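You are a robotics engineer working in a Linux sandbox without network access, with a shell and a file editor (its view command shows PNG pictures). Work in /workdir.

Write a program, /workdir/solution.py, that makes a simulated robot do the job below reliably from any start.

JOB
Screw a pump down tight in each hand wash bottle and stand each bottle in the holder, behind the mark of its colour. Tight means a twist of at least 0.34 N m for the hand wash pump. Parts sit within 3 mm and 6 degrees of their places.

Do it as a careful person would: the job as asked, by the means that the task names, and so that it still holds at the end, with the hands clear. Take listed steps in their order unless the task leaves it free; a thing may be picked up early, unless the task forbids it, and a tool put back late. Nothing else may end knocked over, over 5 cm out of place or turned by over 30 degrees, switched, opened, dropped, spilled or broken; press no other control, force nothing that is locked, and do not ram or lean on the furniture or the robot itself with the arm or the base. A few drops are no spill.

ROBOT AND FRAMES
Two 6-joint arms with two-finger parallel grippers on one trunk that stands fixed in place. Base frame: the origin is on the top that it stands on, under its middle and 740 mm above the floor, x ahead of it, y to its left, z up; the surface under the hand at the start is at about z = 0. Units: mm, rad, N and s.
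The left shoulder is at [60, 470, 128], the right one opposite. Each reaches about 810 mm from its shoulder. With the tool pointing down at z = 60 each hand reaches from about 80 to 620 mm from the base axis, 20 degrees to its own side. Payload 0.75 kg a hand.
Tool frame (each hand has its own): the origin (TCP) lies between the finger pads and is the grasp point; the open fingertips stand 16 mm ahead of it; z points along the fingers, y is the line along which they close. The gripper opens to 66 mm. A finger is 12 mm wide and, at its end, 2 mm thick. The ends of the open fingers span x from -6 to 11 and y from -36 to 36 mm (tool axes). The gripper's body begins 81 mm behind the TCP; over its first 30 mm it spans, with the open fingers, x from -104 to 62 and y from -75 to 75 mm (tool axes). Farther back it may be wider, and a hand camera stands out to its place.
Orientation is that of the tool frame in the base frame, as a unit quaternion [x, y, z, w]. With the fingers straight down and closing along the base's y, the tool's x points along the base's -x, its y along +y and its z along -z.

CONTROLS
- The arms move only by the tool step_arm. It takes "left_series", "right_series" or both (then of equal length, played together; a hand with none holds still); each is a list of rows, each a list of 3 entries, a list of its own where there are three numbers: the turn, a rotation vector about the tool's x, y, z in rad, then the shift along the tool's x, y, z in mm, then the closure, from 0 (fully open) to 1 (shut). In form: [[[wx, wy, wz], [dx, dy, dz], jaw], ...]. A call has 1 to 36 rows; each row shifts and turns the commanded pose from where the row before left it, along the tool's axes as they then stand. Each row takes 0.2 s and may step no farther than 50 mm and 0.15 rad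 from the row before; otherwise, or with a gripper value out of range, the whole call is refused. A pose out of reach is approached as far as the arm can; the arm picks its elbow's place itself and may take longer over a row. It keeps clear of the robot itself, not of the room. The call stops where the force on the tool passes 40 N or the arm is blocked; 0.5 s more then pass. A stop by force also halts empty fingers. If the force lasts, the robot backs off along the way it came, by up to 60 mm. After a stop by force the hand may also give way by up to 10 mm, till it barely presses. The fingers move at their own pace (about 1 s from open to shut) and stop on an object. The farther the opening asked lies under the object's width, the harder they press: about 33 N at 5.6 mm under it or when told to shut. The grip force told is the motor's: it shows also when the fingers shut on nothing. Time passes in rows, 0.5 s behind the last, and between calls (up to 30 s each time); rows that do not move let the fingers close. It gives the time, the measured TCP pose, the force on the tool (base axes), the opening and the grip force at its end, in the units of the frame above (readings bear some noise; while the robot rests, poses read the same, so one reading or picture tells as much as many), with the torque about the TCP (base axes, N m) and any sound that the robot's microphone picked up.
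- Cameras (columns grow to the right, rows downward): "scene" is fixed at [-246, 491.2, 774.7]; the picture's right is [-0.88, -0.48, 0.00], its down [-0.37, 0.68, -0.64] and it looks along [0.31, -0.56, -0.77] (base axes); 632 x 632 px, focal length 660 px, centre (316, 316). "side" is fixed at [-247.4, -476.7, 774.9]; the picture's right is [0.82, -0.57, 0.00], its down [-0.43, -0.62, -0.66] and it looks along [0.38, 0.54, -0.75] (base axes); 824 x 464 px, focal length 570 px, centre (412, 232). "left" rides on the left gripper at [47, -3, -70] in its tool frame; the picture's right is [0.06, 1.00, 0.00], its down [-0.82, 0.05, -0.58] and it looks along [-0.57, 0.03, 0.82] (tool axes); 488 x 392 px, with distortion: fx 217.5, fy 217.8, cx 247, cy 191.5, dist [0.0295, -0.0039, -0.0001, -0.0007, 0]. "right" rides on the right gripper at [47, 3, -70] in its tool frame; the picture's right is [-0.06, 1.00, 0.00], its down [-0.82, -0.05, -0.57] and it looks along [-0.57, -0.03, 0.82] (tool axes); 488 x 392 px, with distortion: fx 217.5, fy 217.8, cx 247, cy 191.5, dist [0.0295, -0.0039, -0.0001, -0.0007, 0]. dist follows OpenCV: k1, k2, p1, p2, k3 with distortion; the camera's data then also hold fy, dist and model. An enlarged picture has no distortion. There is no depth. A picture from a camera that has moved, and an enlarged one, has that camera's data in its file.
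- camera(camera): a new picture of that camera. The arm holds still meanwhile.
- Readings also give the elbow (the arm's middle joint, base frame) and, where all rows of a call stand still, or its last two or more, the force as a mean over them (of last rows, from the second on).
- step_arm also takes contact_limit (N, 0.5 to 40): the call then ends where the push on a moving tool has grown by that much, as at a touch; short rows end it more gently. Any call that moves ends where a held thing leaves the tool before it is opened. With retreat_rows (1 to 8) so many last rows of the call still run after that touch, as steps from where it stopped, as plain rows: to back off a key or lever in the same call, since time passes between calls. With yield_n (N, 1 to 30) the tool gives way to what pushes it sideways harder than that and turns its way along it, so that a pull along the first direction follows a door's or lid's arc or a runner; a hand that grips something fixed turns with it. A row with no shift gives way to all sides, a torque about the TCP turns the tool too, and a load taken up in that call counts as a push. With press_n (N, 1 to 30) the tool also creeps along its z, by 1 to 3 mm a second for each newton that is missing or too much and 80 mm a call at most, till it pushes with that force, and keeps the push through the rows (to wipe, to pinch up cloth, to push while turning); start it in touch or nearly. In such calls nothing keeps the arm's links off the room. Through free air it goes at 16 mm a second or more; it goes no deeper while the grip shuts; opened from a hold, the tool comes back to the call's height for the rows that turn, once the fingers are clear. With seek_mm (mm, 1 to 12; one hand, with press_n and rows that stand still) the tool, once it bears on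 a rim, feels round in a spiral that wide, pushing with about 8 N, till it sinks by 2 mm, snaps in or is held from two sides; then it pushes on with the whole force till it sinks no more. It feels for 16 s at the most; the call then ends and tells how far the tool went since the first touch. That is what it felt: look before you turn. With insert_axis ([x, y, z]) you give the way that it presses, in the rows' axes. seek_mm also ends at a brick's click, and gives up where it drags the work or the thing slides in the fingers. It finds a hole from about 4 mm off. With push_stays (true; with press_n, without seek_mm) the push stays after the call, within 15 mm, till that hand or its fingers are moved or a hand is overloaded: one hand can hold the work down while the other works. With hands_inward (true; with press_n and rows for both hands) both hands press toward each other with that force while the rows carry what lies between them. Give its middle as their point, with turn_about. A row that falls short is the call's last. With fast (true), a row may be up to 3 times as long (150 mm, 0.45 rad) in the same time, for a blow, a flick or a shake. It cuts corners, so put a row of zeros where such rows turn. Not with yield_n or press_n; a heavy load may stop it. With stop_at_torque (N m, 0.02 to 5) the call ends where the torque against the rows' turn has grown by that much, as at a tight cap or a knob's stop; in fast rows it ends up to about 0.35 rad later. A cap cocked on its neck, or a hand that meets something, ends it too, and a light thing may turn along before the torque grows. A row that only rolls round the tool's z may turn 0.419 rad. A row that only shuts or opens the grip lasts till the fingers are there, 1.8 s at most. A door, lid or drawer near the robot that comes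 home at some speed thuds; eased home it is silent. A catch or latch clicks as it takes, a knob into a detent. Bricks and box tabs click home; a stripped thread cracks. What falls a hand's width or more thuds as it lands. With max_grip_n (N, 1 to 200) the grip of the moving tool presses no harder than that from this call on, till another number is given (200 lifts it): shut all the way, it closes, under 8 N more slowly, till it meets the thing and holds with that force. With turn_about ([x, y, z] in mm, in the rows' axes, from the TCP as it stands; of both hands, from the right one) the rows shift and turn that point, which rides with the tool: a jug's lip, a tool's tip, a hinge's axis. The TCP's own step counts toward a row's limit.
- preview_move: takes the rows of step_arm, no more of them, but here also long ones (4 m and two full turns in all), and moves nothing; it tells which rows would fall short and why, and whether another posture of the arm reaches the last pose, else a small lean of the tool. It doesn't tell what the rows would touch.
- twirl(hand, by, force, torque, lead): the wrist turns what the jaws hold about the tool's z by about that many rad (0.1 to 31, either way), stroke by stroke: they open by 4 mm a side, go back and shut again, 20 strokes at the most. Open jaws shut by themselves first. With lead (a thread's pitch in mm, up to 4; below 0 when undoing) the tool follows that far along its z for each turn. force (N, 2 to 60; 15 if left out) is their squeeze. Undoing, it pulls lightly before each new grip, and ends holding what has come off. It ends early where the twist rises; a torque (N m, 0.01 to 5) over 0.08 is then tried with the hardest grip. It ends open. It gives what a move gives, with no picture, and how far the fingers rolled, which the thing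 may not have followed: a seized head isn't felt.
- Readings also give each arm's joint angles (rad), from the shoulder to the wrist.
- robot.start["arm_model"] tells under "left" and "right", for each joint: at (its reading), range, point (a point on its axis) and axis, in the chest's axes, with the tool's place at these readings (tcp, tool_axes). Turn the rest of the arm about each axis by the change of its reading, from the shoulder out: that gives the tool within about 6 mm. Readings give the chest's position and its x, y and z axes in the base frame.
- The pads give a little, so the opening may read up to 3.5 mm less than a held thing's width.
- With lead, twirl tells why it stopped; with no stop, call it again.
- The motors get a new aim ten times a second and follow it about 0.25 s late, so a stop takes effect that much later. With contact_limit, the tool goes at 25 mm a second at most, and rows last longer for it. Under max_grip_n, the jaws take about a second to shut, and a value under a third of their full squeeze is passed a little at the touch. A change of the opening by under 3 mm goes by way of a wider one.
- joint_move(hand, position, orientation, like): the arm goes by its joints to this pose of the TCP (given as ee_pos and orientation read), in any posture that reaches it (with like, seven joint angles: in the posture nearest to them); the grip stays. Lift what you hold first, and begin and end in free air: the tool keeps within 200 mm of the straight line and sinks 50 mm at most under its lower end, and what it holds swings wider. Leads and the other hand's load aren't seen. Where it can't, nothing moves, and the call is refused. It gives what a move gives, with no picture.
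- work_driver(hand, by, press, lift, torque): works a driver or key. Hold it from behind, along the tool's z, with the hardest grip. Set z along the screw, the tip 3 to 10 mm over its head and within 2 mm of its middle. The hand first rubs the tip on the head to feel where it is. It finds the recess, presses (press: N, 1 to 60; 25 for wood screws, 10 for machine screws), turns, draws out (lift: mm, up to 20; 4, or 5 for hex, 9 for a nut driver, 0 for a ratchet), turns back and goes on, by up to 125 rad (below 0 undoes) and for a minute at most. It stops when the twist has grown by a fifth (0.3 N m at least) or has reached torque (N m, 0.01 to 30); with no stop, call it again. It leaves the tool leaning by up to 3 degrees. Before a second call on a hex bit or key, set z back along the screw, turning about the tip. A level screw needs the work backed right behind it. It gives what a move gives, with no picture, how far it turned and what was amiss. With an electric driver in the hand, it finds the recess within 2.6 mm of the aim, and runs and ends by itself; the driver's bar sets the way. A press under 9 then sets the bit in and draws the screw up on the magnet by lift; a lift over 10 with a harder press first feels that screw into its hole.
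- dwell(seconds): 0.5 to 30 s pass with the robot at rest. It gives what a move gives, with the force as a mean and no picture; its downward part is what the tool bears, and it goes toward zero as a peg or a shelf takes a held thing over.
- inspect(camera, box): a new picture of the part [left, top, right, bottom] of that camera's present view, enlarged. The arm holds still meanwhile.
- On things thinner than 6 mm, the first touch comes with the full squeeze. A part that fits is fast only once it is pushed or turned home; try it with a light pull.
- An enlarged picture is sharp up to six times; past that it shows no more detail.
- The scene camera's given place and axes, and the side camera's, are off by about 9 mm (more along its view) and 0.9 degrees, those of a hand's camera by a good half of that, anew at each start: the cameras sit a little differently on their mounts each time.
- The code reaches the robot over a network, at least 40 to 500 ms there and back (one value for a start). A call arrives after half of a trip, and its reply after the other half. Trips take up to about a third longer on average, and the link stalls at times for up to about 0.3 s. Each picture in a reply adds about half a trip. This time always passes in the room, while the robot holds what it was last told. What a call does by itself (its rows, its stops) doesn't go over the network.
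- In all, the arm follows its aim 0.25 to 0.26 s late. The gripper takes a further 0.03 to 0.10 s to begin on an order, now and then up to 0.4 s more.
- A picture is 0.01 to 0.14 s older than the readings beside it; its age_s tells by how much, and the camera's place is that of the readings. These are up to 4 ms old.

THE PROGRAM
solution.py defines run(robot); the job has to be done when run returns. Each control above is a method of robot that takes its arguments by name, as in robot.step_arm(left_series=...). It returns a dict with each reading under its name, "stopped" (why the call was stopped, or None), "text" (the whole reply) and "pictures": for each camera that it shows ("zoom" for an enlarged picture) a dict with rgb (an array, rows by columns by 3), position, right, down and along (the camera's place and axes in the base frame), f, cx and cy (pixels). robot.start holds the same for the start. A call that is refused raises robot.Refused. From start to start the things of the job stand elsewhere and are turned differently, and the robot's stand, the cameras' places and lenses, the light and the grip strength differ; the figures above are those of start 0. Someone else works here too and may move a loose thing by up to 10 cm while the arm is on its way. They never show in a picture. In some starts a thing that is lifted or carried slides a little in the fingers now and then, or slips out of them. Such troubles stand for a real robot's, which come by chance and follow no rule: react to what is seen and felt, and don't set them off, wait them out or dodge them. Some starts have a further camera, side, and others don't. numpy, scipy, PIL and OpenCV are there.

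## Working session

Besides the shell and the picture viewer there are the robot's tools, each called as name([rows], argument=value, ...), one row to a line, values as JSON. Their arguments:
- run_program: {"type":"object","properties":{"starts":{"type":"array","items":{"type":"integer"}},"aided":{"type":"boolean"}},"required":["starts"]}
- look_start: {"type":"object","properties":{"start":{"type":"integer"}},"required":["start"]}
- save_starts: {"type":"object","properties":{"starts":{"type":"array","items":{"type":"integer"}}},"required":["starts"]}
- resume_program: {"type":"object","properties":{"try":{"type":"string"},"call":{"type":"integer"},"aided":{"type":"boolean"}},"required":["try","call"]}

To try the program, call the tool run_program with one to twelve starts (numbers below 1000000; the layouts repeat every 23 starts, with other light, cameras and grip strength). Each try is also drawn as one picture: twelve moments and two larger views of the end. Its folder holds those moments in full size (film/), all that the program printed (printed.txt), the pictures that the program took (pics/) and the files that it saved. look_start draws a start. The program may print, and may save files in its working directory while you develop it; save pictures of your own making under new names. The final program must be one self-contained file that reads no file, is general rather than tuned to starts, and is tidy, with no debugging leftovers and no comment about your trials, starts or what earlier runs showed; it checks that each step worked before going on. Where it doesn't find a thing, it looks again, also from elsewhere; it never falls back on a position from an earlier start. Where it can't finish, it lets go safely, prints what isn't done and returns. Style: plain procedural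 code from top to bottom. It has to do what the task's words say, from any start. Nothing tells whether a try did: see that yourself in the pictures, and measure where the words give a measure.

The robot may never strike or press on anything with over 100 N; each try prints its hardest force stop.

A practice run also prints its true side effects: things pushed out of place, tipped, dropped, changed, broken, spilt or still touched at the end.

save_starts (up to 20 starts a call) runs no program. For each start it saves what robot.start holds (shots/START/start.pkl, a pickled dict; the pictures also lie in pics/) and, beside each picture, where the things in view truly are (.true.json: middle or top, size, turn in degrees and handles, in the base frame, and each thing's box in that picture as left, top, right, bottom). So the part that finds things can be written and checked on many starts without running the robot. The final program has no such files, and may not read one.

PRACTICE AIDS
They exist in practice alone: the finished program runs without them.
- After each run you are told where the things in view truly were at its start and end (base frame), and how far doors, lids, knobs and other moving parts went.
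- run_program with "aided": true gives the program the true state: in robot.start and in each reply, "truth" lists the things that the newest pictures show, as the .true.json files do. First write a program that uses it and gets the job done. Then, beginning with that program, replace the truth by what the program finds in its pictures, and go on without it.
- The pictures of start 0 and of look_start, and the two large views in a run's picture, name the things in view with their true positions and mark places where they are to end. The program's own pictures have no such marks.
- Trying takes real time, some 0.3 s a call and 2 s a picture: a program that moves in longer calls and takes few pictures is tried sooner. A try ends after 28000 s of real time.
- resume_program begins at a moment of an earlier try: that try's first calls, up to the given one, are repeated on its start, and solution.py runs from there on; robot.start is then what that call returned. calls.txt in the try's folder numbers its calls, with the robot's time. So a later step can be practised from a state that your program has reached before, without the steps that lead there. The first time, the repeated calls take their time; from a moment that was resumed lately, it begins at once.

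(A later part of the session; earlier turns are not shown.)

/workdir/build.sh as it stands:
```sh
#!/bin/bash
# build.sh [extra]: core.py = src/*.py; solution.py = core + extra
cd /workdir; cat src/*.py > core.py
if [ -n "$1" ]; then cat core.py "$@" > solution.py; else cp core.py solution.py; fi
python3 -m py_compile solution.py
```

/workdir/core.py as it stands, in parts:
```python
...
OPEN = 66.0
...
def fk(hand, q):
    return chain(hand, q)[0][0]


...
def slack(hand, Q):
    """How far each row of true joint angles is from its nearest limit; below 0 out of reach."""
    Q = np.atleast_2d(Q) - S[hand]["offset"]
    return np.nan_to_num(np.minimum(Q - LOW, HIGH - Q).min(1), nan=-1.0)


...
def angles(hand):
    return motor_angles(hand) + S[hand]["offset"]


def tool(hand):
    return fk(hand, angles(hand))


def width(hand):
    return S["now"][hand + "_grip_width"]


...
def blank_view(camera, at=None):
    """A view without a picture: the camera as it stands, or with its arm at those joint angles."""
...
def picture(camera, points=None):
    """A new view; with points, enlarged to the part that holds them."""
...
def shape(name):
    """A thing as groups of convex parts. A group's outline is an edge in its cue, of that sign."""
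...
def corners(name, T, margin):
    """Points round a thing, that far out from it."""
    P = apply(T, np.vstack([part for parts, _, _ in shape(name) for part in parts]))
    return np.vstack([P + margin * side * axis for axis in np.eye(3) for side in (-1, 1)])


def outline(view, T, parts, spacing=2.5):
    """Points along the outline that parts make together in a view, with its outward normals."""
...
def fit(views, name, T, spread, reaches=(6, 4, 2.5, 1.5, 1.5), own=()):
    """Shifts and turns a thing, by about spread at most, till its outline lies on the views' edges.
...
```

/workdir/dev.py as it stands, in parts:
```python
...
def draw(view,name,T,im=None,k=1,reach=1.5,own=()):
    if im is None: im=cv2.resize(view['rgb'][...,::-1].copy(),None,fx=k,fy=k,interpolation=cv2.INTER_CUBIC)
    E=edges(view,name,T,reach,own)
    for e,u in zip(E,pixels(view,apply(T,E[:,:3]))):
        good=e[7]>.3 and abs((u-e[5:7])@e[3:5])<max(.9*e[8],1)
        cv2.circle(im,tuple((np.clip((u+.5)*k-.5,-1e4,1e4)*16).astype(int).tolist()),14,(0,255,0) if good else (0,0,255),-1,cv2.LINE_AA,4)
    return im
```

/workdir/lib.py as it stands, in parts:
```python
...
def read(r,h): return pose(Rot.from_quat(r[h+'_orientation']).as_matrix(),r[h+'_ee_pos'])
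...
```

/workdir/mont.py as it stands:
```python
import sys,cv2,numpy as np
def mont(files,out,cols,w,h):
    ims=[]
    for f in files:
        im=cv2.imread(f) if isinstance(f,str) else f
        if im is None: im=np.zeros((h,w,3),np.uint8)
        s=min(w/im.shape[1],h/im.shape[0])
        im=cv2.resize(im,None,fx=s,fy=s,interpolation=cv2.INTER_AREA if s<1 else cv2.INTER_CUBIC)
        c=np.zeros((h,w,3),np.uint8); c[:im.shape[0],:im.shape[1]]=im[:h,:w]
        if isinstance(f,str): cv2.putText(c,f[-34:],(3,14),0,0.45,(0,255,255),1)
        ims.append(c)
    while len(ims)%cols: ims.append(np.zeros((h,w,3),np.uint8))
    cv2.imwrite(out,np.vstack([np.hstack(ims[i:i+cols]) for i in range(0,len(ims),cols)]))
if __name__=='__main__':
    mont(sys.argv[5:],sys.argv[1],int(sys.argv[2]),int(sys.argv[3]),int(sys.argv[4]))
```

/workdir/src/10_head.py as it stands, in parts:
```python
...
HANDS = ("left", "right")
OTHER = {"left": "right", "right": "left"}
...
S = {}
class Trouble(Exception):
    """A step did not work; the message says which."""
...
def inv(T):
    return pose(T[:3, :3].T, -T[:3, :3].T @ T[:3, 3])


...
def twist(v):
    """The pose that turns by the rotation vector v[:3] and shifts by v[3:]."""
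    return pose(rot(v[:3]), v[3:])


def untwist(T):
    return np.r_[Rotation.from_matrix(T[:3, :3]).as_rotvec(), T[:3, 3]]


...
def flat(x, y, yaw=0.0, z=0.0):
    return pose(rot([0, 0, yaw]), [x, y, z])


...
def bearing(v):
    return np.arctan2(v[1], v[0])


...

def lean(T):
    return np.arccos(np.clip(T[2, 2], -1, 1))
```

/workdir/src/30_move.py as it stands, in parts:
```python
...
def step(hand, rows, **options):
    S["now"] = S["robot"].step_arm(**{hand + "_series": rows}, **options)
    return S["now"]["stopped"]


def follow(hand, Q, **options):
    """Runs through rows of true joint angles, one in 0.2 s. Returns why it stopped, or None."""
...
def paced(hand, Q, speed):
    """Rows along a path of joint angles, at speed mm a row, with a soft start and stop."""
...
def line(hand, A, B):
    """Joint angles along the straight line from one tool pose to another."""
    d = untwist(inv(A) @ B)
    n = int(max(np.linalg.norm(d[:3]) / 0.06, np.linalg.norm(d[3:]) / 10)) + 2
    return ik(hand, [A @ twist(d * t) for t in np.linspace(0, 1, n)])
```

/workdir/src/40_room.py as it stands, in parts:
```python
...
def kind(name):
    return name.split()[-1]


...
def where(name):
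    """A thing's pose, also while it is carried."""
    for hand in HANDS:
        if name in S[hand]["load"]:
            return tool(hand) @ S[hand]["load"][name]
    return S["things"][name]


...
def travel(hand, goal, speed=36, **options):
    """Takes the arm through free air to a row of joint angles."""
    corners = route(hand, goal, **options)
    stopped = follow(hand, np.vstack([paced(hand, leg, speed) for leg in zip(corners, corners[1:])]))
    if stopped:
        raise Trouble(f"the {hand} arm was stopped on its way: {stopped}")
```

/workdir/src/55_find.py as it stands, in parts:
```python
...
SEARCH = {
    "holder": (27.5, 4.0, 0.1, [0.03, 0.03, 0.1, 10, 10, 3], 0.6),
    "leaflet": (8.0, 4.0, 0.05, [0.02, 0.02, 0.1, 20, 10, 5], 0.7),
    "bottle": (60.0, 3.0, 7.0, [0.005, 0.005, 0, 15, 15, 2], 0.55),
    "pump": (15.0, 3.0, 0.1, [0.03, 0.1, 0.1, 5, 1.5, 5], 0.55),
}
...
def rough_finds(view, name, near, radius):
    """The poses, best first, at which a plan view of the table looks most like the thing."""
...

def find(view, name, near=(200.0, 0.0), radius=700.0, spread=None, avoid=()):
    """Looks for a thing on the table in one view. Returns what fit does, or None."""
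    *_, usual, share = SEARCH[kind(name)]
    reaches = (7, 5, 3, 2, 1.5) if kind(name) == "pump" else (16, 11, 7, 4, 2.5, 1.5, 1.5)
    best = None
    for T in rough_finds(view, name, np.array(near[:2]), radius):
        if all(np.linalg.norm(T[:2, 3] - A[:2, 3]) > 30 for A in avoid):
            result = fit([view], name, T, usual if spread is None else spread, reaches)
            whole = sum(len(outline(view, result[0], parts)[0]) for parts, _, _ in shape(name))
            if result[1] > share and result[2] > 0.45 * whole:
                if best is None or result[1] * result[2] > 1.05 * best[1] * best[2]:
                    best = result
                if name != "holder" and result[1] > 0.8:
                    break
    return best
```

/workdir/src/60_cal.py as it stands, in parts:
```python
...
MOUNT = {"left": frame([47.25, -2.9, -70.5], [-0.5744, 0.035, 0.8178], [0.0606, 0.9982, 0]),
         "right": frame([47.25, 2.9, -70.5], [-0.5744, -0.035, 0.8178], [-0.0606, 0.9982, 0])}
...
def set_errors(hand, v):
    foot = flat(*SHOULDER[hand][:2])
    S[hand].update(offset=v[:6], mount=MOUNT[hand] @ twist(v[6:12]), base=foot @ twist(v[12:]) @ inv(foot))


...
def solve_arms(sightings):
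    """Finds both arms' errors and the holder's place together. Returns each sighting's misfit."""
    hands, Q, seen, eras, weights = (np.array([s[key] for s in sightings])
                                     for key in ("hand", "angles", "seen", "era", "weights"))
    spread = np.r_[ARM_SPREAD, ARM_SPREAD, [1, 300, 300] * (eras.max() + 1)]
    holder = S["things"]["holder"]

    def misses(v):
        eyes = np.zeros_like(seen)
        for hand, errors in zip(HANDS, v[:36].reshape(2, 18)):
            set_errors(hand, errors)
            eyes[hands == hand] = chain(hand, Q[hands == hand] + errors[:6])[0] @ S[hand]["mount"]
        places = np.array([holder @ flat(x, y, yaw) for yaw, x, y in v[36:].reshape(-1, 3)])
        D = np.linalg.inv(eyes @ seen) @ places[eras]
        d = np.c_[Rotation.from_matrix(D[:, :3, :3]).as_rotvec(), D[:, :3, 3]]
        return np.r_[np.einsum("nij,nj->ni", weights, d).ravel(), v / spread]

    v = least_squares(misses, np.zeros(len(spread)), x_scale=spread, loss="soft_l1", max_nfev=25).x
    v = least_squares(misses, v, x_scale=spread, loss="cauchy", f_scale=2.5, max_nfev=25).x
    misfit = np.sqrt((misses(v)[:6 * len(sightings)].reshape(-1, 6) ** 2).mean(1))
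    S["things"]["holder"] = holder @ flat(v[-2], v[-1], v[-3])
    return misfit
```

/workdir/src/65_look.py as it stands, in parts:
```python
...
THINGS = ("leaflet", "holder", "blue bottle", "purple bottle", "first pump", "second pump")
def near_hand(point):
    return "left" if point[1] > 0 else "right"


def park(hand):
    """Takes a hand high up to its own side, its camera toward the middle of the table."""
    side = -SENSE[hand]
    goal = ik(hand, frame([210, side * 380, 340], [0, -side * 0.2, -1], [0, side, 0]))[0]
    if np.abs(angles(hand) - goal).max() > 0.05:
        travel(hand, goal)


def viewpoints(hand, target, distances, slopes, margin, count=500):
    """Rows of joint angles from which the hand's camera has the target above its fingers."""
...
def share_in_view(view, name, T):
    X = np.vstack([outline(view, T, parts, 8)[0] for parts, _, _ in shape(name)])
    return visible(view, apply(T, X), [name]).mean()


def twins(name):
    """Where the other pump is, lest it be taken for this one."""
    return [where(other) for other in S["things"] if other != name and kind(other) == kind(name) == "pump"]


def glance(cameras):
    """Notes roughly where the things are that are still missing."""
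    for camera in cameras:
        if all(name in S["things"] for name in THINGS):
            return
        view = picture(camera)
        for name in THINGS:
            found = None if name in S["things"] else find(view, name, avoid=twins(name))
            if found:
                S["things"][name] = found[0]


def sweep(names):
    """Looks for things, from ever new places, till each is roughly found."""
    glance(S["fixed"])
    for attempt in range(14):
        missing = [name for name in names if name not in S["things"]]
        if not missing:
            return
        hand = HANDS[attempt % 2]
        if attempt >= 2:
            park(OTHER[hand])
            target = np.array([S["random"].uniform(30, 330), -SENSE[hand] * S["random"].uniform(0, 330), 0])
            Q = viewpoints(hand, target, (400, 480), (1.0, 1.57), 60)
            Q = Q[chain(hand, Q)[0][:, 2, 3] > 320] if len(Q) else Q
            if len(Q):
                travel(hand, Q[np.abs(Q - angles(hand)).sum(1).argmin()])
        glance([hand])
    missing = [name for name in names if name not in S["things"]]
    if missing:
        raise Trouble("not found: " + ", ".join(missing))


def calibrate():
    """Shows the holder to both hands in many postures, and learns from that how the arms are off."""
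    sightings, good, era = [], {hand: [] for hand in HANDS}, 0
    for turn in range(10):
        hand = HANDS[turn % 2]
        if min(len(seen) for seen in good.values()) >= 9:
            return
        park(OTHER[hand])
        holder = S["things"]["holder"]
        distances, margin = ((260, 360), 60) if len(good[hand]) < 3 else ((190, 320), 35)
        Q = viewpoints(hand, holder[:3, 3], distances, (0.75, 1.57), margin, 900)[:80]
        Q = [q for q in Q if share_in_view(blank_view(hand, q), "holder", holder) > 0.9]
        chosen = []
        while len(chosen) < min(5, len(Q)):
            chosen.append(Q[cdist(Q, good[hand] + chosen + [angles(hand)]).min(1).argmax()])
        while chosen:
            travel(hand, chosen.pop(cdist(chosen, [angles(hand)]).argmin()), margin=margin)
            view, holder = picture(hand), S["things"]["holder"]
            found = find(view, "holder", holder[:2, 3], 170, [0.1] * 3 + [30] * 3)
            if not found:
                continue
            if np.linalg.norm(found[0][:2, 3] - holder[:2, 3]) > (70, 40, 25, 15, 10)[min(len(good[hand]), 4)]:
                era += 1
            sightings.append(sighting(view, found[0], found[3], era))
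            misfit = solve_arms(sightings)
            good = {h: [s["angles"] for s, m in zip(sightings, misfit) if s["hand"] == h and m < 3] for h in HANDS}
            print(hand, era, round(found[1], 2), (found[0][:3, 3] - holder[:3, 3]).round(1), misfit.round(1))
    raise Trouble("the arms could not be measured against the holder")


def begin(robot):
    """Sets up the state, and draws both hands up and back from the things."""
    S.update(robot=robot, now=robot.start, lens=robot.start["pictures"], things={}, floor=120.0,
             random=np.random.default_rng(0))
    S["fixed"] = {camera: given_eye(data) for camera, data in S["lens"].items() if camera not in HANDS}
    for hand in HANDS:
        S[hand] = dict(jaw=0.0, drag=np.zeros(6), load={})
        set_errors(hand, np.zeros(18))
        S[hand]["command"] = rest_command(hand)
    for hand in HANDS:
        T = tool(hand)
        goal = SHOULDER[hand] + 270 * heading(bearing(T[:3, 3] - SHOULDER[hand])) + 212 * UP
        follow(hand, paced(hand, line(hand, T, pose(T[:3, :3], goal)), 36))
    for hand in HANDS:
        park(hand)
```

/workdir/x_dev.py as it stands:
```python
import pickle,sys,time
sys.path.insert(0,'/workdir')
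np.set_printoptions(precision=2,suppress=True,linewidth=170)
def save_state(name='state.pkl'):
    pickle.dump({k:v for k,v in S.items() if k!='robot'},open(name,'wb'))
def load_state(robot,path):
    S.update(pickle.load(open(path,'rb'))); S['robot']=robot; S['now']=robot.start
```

```bash
cd /workdir && python3 - <<'E'
p='/workdir/src/55_find.py'; s=open(p).read()
a=s.index('def find(view')
s=s[:a]+'''def match(view, name, T, spread=None, reaches=None):
    """Fits a thing that should be about at T. Returns what fit does, or None if it is not there."""
    *_, usual, share = SEARCH[kind(name)]
    if reaches is None:
        reaches = (7, 5, 3, 2, 1.5) if kind(name) == "pump" else (16, 11, 7, 4, 2.5, 1.5)
    result = fit([view], name, T, usual if spread is None else spread, reaches)
    whole = sum(len(outline(view, result[0], parts)[0]) for parts, _, _ in shape(name))
    twins = [where(other) for other in S["things"] if other != name and kind(other) == kind(name) == "pump"]
    apart = all(np.linalg.norm(result[0][:3, 3] - twin[:3, 3]) > 55 for twin in twins)
    return result if result[1] > share and result[2] > 0.45 * whole and apart else None


def find(view, name, near=(200.0, 0.0), radius=700.0, spread=None):
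    """Looks for a thing on the table in one view. Returns what fit does, or None."""
    best = None
    for T in rough_finds(view, name, np.array(near[:2]), radius):
        result = match(view, name, T, spread)
        if result and (best is None or result[1] * result[2] > 1.05 * best[1] * best[2]):
            best = result
        if best and best[1] > (0.93 if name == "holder" else 0.8):
            break
    return best


'''
open(p,'w').write(s)

p='/workdir/src/60_cal.py'; s=open(p).read()
s=s.replace('''    holder = S["things"]["holder"]

    def misses''','''    holder = levelled(S["things"]["holder"])

    def misses''')
s=s.replace('''    v = least_squares(misses, np.zeros(len(spread)), x_scale=spread, loss="soft_l1", max_nfev=25).x
    v = least_squares(misses, v, x_scale=spread, loss="cauchy", f_scale=2.5, max_nfev=25).x
''','''    v = np.r_[S["left"]["errors"], S["right"]["errors"], np.zeros(len(spread) - 36)]
    for loss, steps in (("linear", 3), ("cauchy", 8)):
        v = least_squares(misses, v, x_scale=spread, loss=loss, f_scale=2.5, max_nfev=steps, method="dogbox").x
''')
s=s.replace('S[hand].update(offset=v[:6], mount=MOUNT[hand] @ twist(v[6:12]), base=foot @ twist(v[12:]) @ inv(foot))','''S[hand].update(errors=v.copy(), offset=v[:6].copy(), mount=MOUNT[hand] @ twist(v[6:12]),
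                   base=foot @ twist(v[12:]) @ inv(foot))''')
open(p,'w').write(s)

p='/workdir/src/10_head.py'; s=open(p).read()
s=s.replace('''def lean(T):''','''def levelled(T):
    return flat(T[0, 3], T[1, 3], bearing(T[:3, 0]))


def lean(T):''')
open(p,'w').write(s)

p='/workdir/src/65_look.py'; s=open(p).read()
a=s.index('def twins'); b=s.index('def glance')
s=s[:a]+s[b:]
s=s.replace("find(view, name, avoid=twins(name))","find(view, name)")
s=s.replace('''    glance(S["fixed"])
''','''    glance(S["fixed"], names)
''').replace('''def glance(cameras):
    """Notes roughly where the things are that are still missing."""
    for camera in cameras:
        if all(name in S["things"] for name in THINGS):
            return
        view = picture(camera)
        for name in THINGS:''','''def glance(cameras, names):
    """Notes roughly where those of the things are that are still missing."""
    for camera in cameras:
        if all(name in S["things"] for name in names):
            return
        view = picture(camera)
        for name in names:''').replace("glance([hand])","glance([hand], names)")
s=s.replace('''            found = find(view, "holder", holder[:2, 3], 170, [0.1] * 3 + [30] * 3)
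            if not found:
                continue
''','''            loose = [0.1] * 3 + [30] * 3
            found = match(view, "holder", holder, loose)
            if not found or found[1] < 0.9:
                found = find(view, "holder", holder[:2, 3], 170, loose)
            if not found:
                continue
''')
s=s.replace("misfit.round(1))","misfit.max().round(1))")
s=s.replace('''        Q = viewpoints(hand, holder[:3, 3], distances, (0.75, 1.57), margin, 900)[:80]''','''        Q = viewpoints(hand, holder[:3, 3], distances, (0.75, 1.57), margin)[:60]''')
s=s.replace('''def calibrate():''','''def recheck(view, names):
    """Brings the places of things up to date from a hand's view, as far as it shows them."""
    for name in names:
        T = S["things"].get(name)
        share = 0 if T is None else share_in_view(view, name, T)
        if share > 0.55:
            found = match(view, name, T) or find(view, name, T[:2, 3], 150)
            if found:
                S["things"][name] = found[0]
                S["sure"].add(name)
            elif share > 0.85:
                S["sure"].discard(name)


def examine(name):
    """Takes a hand's camera to where it sees a thing well, and notes the thing's place."""
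    tried = []
    for attempt in range(6):
        sweep([name])
        T = S["things"][name]
        hand = near_hand(T[:3, 3])
        park(OTHER[hand])
        target = corners(name, T, 0).mean(0)
        distances = (430, 560) if name == "leaflet" else (230, 330)
        Q = viewpoints(hand, target, distances, (0.5 if name == "leaflet" else 0.8, 1.3), 45)
        Q = [q for q in Q if all(np.abs(q - old).max() > 0.6 for old in tried)]
        Q = sorted(Q, key=lambda q: np.abs(q - angles(hand)).sum())[:40]
        if Q:
            tried.append(max(Q, key=lambda q: min(share_in_view(blank_view(hand, q), name, T), 0.95)))
            travel(hand, tried[-1])
            recheck(picture(hand), [name] + [other for other in THINGS if other not in S["sure"] | {name}])
        if name in S["sure"]:
            return
        del S["things"][name]
    raise Trouble(f"the {name} was not found")


def survey():
    """Makes sure of the place of every thing."""
    S["floor"] = 120.0
    for hand in HANDS:
        park(hand)
    sweep(THINGS)
    for hand in HANDS:
        recheck(picture(hand), THINGS)
    for name in THINGS:
        if name not in S["sure"]:
            examine(name)
    S["floor"] = 0.0


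def calibrate():''')
s=s.replace('things={}, floor','things={}, sure=set(), floor')
open(p,'w').write(s)

p='/workdir/src/40_room.py'; s=open(p).read()
s=s.replace('''    stopped = follow(hand, np.vstack([paced(hand, leg, speed) for leg in zip(corners, corners[1:])]))
    if stopped:
        raise Trouble(f"the {hand} arm was stopped on its way: {stopped}")
''','''    stopped = follow(hand, np.vstack([paced(hand, leg, speed) for leg in zip(corners, corners[1:])] + [goal]))
    if stopped:
        raise Trouble(f"the {hand} arm was stopped on its way: {stopped}")
    settle(hand, goal, 3.0)
''')
open(p,'w').write(s)
E
cat >> src/30_move.py <<'E'
def settle(hand, q, within=1.0):
    """Nudges an arm in free air till its TCP is that near to where the joint angles put it."""
    for _ in range(4):
        error = angles(hand) - q
        miss = np.linalg.norm(tool(hand)[:3, 3] - fk(hand, q)[:3, 3])
        if miss < within and np.abs(error).max() < 0.02:
            return
        if miss > 2.5 or np.abs(error).max() > 0.02:
            S[hand]["command"] = S[hand]["command"] + 0.8 * error
        follow(hand, [q, q])
    if np.linalg.norm(tool(hand)[:3, 3] - fk(hand, q)[:3, 3]) > 6:
        raise Trouble(f"the {hand} arm does not get to where it is sent")


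def slide(hand, T, speed=10, within=None, **options):
    """Moves the tool along a straight line. Returns why it stopped, or None."""
    Q = line(hand, tool(hand), T)
    if slack(hand, Q).min() < -0.04:
        raise Trouble(f"a pose is out of the {hand} arm's reach")
    stopped = follow(hand, paced(hand, Q, speed), **options)
    if within and not stopped:
        settle(hand, Q[-1], within)
    return stopped


def set_jaws(hand, opening, **options):
    """Opens or shuts the fingers, and returns the opening that they come to."""
    S[hand]["jaw"] = 1 - opening / OPEN
    still = [[0, 0, 0], [0, 0, 0], S[hand]["jaw"]]
    step(hand, [still], **options)
    for _ in range(4):
        before = width(hand)
        step(hand, [still])
        if abs(width(hand) - before) < 0.4:
            break
    return width(hand)


E
cat > x1.py <<'E'
def run(robot):
    t=time.time(); begin(robot); sweep(['leaflet','holder'])
    print({k:v[:3,3] for k,v in S['things'].items()},time.time()-t,time.process_time())
    calibrate()
    for h in HANDS: print(h,S[h]['offset']*1e3,untwist(inv(MOUNT[h])@S[h]['mount'])*[57,57,57,1,1,1])
    print(S['things']['holder'][:3,3],S['now']['time_s'],time.time()-t,time.process_time())
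    survey()
    print({k:v[:3,3] for k,v in S['things'].items()},S['now']['time_s'],time.time()-t,time.process_time())
    for h in HANDS: park(h)
    step('left',[[[0,0,0],[0,0,0],0]])
    save_state()
E
./build.sh x_dev.py x1.py
```

```text
(no output)
```

run_program(starts=[8,10])

```text
start 8: the program ran to its end; ended at 194 s after 66 calls; force stops 0; side effects: none; picture: runs/012_start8/film.png
truly, at the start (base frame, mm): bottle holder middle [184.0, -58.0, 14.0], turned -87.0 degrees; hand wash bottle middle [65.0, -139.0, 56.0], turned -70.0 degrees; hand wash bottle middle [105.0, 128.0, 56.0], turned -34.0 degrees; hand wash pump middle [166.0, 248.0, 11.0], turned -105.0 degrees; hand wash pump middle [126.0, -275.0, 11.0], turned -90.0 degrees; hand wash leaflet middle [386.0, -48.0, 133.0], turned -100.0 degrees
truly, at the end (base frame, mm): bottle holder middle [184.0, -58.0, 14.0], turned -87.0 degrees; hand wash bottle middle [65.0, -139.0, 56.0], turned -70.0 degrees; hand wash bottle middle [105.0, 128.0, 56.0], turned -34.0 degrees; hand wash pump middle [166.0, 248.0, 11.0], turned -105.0 degrees; hand wash pump middle [126.0, -275.0, 11.0], turned -90.0 degrees
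{'holder': array([193.28, -62.63,   9.51]), 'leaflet': array([383.22, -59.63, -15.03])} 21.694861888885498 3.1250728
left 0 1.0 [-9.5  8.8 -4.1] 0.0
left 0 1.0 [ 6.4  1.1 -1.3] 0.4
left 0 1.0 [-0.5 -2.9  1.5] 0.7
left 0 1.0 [-0.7  0.7 -0.1] 0.9
left 0 0.99 [-1.1  0.1  1.3] 1.4
right 0 0.93 [ 3.5 -2.1  4. ] 1.4
right 0 0.99 [1.5 0.3 0.4] 1.4
right 0 0.98 [ 2.   0.8 -0.8] 1.4
right 0 0.98 [-0.3 -0.4 -0.3] 1.4
right 0 1.0 [ 1.   0.3 -0.5] 1.4
left 0 1.0 [-0.4 -0.5  0.2] 1.7
left 0 1.0 [-0.4 -0.   0.1] 1.7
left 0 0.99 [-0.4 -0.2 -0. ] 1.8
left 0 1.0 [ 0.2  0.2 -0.5] 1.8
left 0 1.0 [ 0.5 -0.8  0.4] 1.9
right 0 1.0 [-0.5  0.2 -0.5] 1.9
right 0 0.99 [ 0.3  0.7 -0.2] 1.9
right 0 0.98 [0.1 0.3 0.2] 1.9
right 0 1.0 [-0.   0.1 -0.3] 1.9
right 0 0.98 [-0.2  0.   0.2] 1.9
left [ -1.86  -1.11   2.83  11.26 -15.11  14.62] [ 0.07 -0.04 -0.1   4.13 -2.78  5.69]
right [-9.55  4.54  0.44 15.8   6.59 41.22] [-0.65 -0.22 -0.02 -3.27  1.33  2.57]
[185.07 -58.55   0.  ] 173.8 229.91375017166138 18.922674841
{'holder': array([184.95, -58.99,   1.33]), 'leaflet': array([387.86, -41.14,  -2.92]), 'blue bottle': array([  63.57, -136.83,   -4.22]), 'purple bottle': array([103.52, 136.2 ,  -5.75]), 'first pump': array([133.31, 273.38,  18.3 ]), 'second pump': array([  89.49, -262.2 ,   18.12])} 181.4 264.69062089920044 28.61201631

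start 10: the program ran to its end; ended at 181 s after 63 calls; force stops 0; side effects: none; picture: runs/012_start10/film.png
truly, at the start (base frame, mm): bottle holder middle [185.0, 23.0, 14.0], turned -82.0 degrees; hand wash bottle middle [170.0, -152.0, 56.0], turned 174.0 degrees; hand wash bottle middle [15.0, 145.0, 56.0], turned -94.0 degrees; hand wash pump middle [130.0, 207.0, 11.0], turned -89.0 degrees; hand wash pump middle [144.0, -302.0, 11.0], turned -48.0 degrees; hand wash leaflet middle [381.0, 108.0, 133.0], turned -87.0 degrees
truly, at the end (base frame, mm): bottle holder middle [185.0, 23.0, 14.0], turned -82.0 degrees; hand wash bottle middle [170.0, -152.0, 56.0], turned 174.0 degrees; hand wash bottle middle [15.0, 145.0, 56.0], turned -94.0 degrees; hand wash pump middle [130.0, 207.0, 11.0], turned -89.0 degrees; hand wash pump middle [144.0, -302.0, 11.0], turned -48.0 degrees; hand wash leaflet middle [381.0, 108.0, 133.0], turned -87.0 degrees
{'leaflet': array([379.96, 109.74, -15.82]), 'holder': array([168.82,  41.34,  -0.63])} 18.500896692276 2.440702234
left 0 0.93 [  7.9 -26.3   5.3] 0.0
left 0 1.0 [-7.7  9.3 -9.6] 0.3
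left 0 1.0 [-4.5 -3.7 -2.4] 1.2
left 0 0.98 [0.4 0.1 1.1] 1.1
left 0 1.0 [-0.4  0.7 -0.9] 1.5
right 0 1.0 [-1.8  2.8  4.6] 1.5
right 0 1.0 [-7.2 -1.1 -0.7] 1.5
right 0 1.0 [ 1.8 -3.2 -0. ] 1.5
right 0 1.0 [ 0.5 -0.8 -0.3] 1.5
right 0 1.0 [ 0.1  0.2 -0.4] 1.5
left 0 1.0 [ 0.5 -0.6 -0.5] 1.7
left 0 0.99 [-0.   0.1  0.2] 1.5
left 0 0.99 [-0.3 -0.  -0.4] 1.7
left 0 0.99 [ 0.8 -0.8 -0.1] 1.7
left 0 1.0 [ 0.1 -0.3  0.1] 1.7
right 0 0.97 [-0.8  0.2 -0.6] 1.7
right 0 1.0 [0.4 0.4 0.2] 1.7
right 0 0.96 [-0.4 -0.6 -0.4] 1.7
right 0 0.99 [ 0.3 -0.2 -0.7] 1.7
right 0 0.99 [-0.2  0.1  0.6] 1.7
left [  8.61  10.31   5.83 -32.46   5.37  -5.76] [-0.   -0.28 -0.18  0.52 -2.72 -5.23]
right [  4.31  -6.73   8.15 -17.92  11.19 -18.39] [-0.18  0.11  0.01  1.52  1.43  4.35]
[180.79  23.96   0.  ] 161.8 212.772358417511 18.83673389
{'leaflet': array([379.12, 118.29,  -1.34]), 'holder': array([181.57,  22.94,   2.29]), 'blue bottle': array([ 166.94, -148.82,   -2.83]), 'purple bottle': array([  4.75, 165.98, -13.42]), 'first pump': array([ 88.55, 224.7 ,  18.68]), 'second pump': array([ 106.32, -314.21,   16.54])} 169.6 245.54435229301453 27.184353156
```

```bash
cd /workdir && tail -2 runs/012_start8/calls.txt; cat > x1.py <<'E'
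def run(robot):
    load_state(robot,'/workdir/runs/012_start8/state.pkl')
    S['things']['purple bottle']=flat(105,128); S['things']['blue bottle']=flat(65,-139)
    out=[]
    for name,hand in (('purple bottle','left'),('first pump','left'),('blue bottle','right')):
        park(OTHER[hand]); T=S['things'][name]; target=corners(name,T,0).mean(0)
        Q=viewpoints(hand,target,(150,230),(0.15,1.5),25,1500)[:120]
        Q=[q for q in Q if share_in_view(blank_view(hand,q),name,T)>0.95]
        E=np.array([(fk(hand,q)@S[hand]['mount'])[:3,3] for q in Q]); ch=[0]
        while len(ch)<8: ch.append(cdist(E,E[ch]).min(1).argmax())
        ch=[Q[i] for i in ch]
        while ch:
            try: travel(hand,ch.pop(cdist(ch,[angles(hand)]).argmin()))
            except Trouble as e: print(e); continue
            out.append((name,picture(hand,corners(name,T,14))))
    pickle.dump(out,open('views.pkl','wb'))
E
./build.sh x_dev.py x1.py
```

```text
65 192.1 s camera
66 193.8 s step_arm
```

resume_program(try="012_start8", call=66)

```text
start 8: the program ran to its end; ended at 333 s after 53 calls; force stops 0; side effects: none; picture: runs/013_start8/film.png
truly, at the start (base frame, mm): bottle holder middle [184.0, -58.0, 14.0], turned -87.0 degrees; hand wash bottle middle [65.0, -139.0, 56.0], turned -70.0 degrees; hand wash bottle middle [105.0, 128.0, 56.0], turned -34.0 degrees; hand wash pump middle [166.0, 248.0, 11.0], turned -105.0 degrees; hand wash pump middle [126.0, -275.0, 11.0], turned -90.0 degrees; hand wash leaflet middle [386.0, -48.0, 133.0], turned -100.0 degrees
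truly, at the end (base frame, mm): bottle holder middle [184.0, -58.0, 14.0], turned -87.0 degrees; hand wash bottle middle [65.0, -139.0, 56.0], turned -70.0 degrees; hand wash bottle middle [105.0, 128.0, 56.0], turned -34.0 degrees; hand wash pump middle [166.0, 248.0, 11.0], turned -105.0 degrees; hand wash pump middle [126.0, -275.0, 11.0], turned -90.0 degrees; hand wash leaflet middle [386.0, -48.0, 133.0], turned -100.0 degrees
```

```bash
cd /workdir && cat > t.py <<'E'
from dev import *
from mont import mont
S.update(pickle.load(open('runs/012_start8/state.pkl','rb')))
V=pickle.load(open('runs/013_start8/views.pkl','rb'))
S['things']['purple bottle']=flat(105,128); S['things']['blue bottle']=flat(65,-139)
ims=[]
for name in('purple bottle','blue bottle','first pump'):
    vs=[v for n,v in V if n==name]
    T,sh,n,A=fit(vs,name,S['things'][name],[0,0,0,5,5,0] if 'bottle' in name else [.1]*3+[5]*3,(6,4,2.5,1.5,1.5))
    print(name,T,sh)
    for v in vs: ims.append(draw(v,name,T))
mont(ims[:16],'v/a.png',6,330,392); mont(ims[16:],'v/b.png',4,488,392)
E
python3 t.py
```

```text
purple bottle [[  1.     0.    -0.   106.42]
 [ -0.     1.    -0.   127.67]
 [  0.     0.     1.    -0.  ]
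 [  0.     0.     0.     1.  ]] 0.7083401023829182
blue bottle [[   1.     -0.     -0.     65.14]
 [   0.      1.     -0.   -139.27]
 [   0.      0.      1.     -0.  ]
 [   0.      0.      0.      1.  ]] 0.7922727152910853
first pump [[ -0.23   0.09  -0.97 135.78]
 [ -0.92   0.3    0.25 268.67]
 [  0.31   0.95   0.02  15.55]
 [  0.     0.     0.     1.  ]] 0.5888655867582789
```

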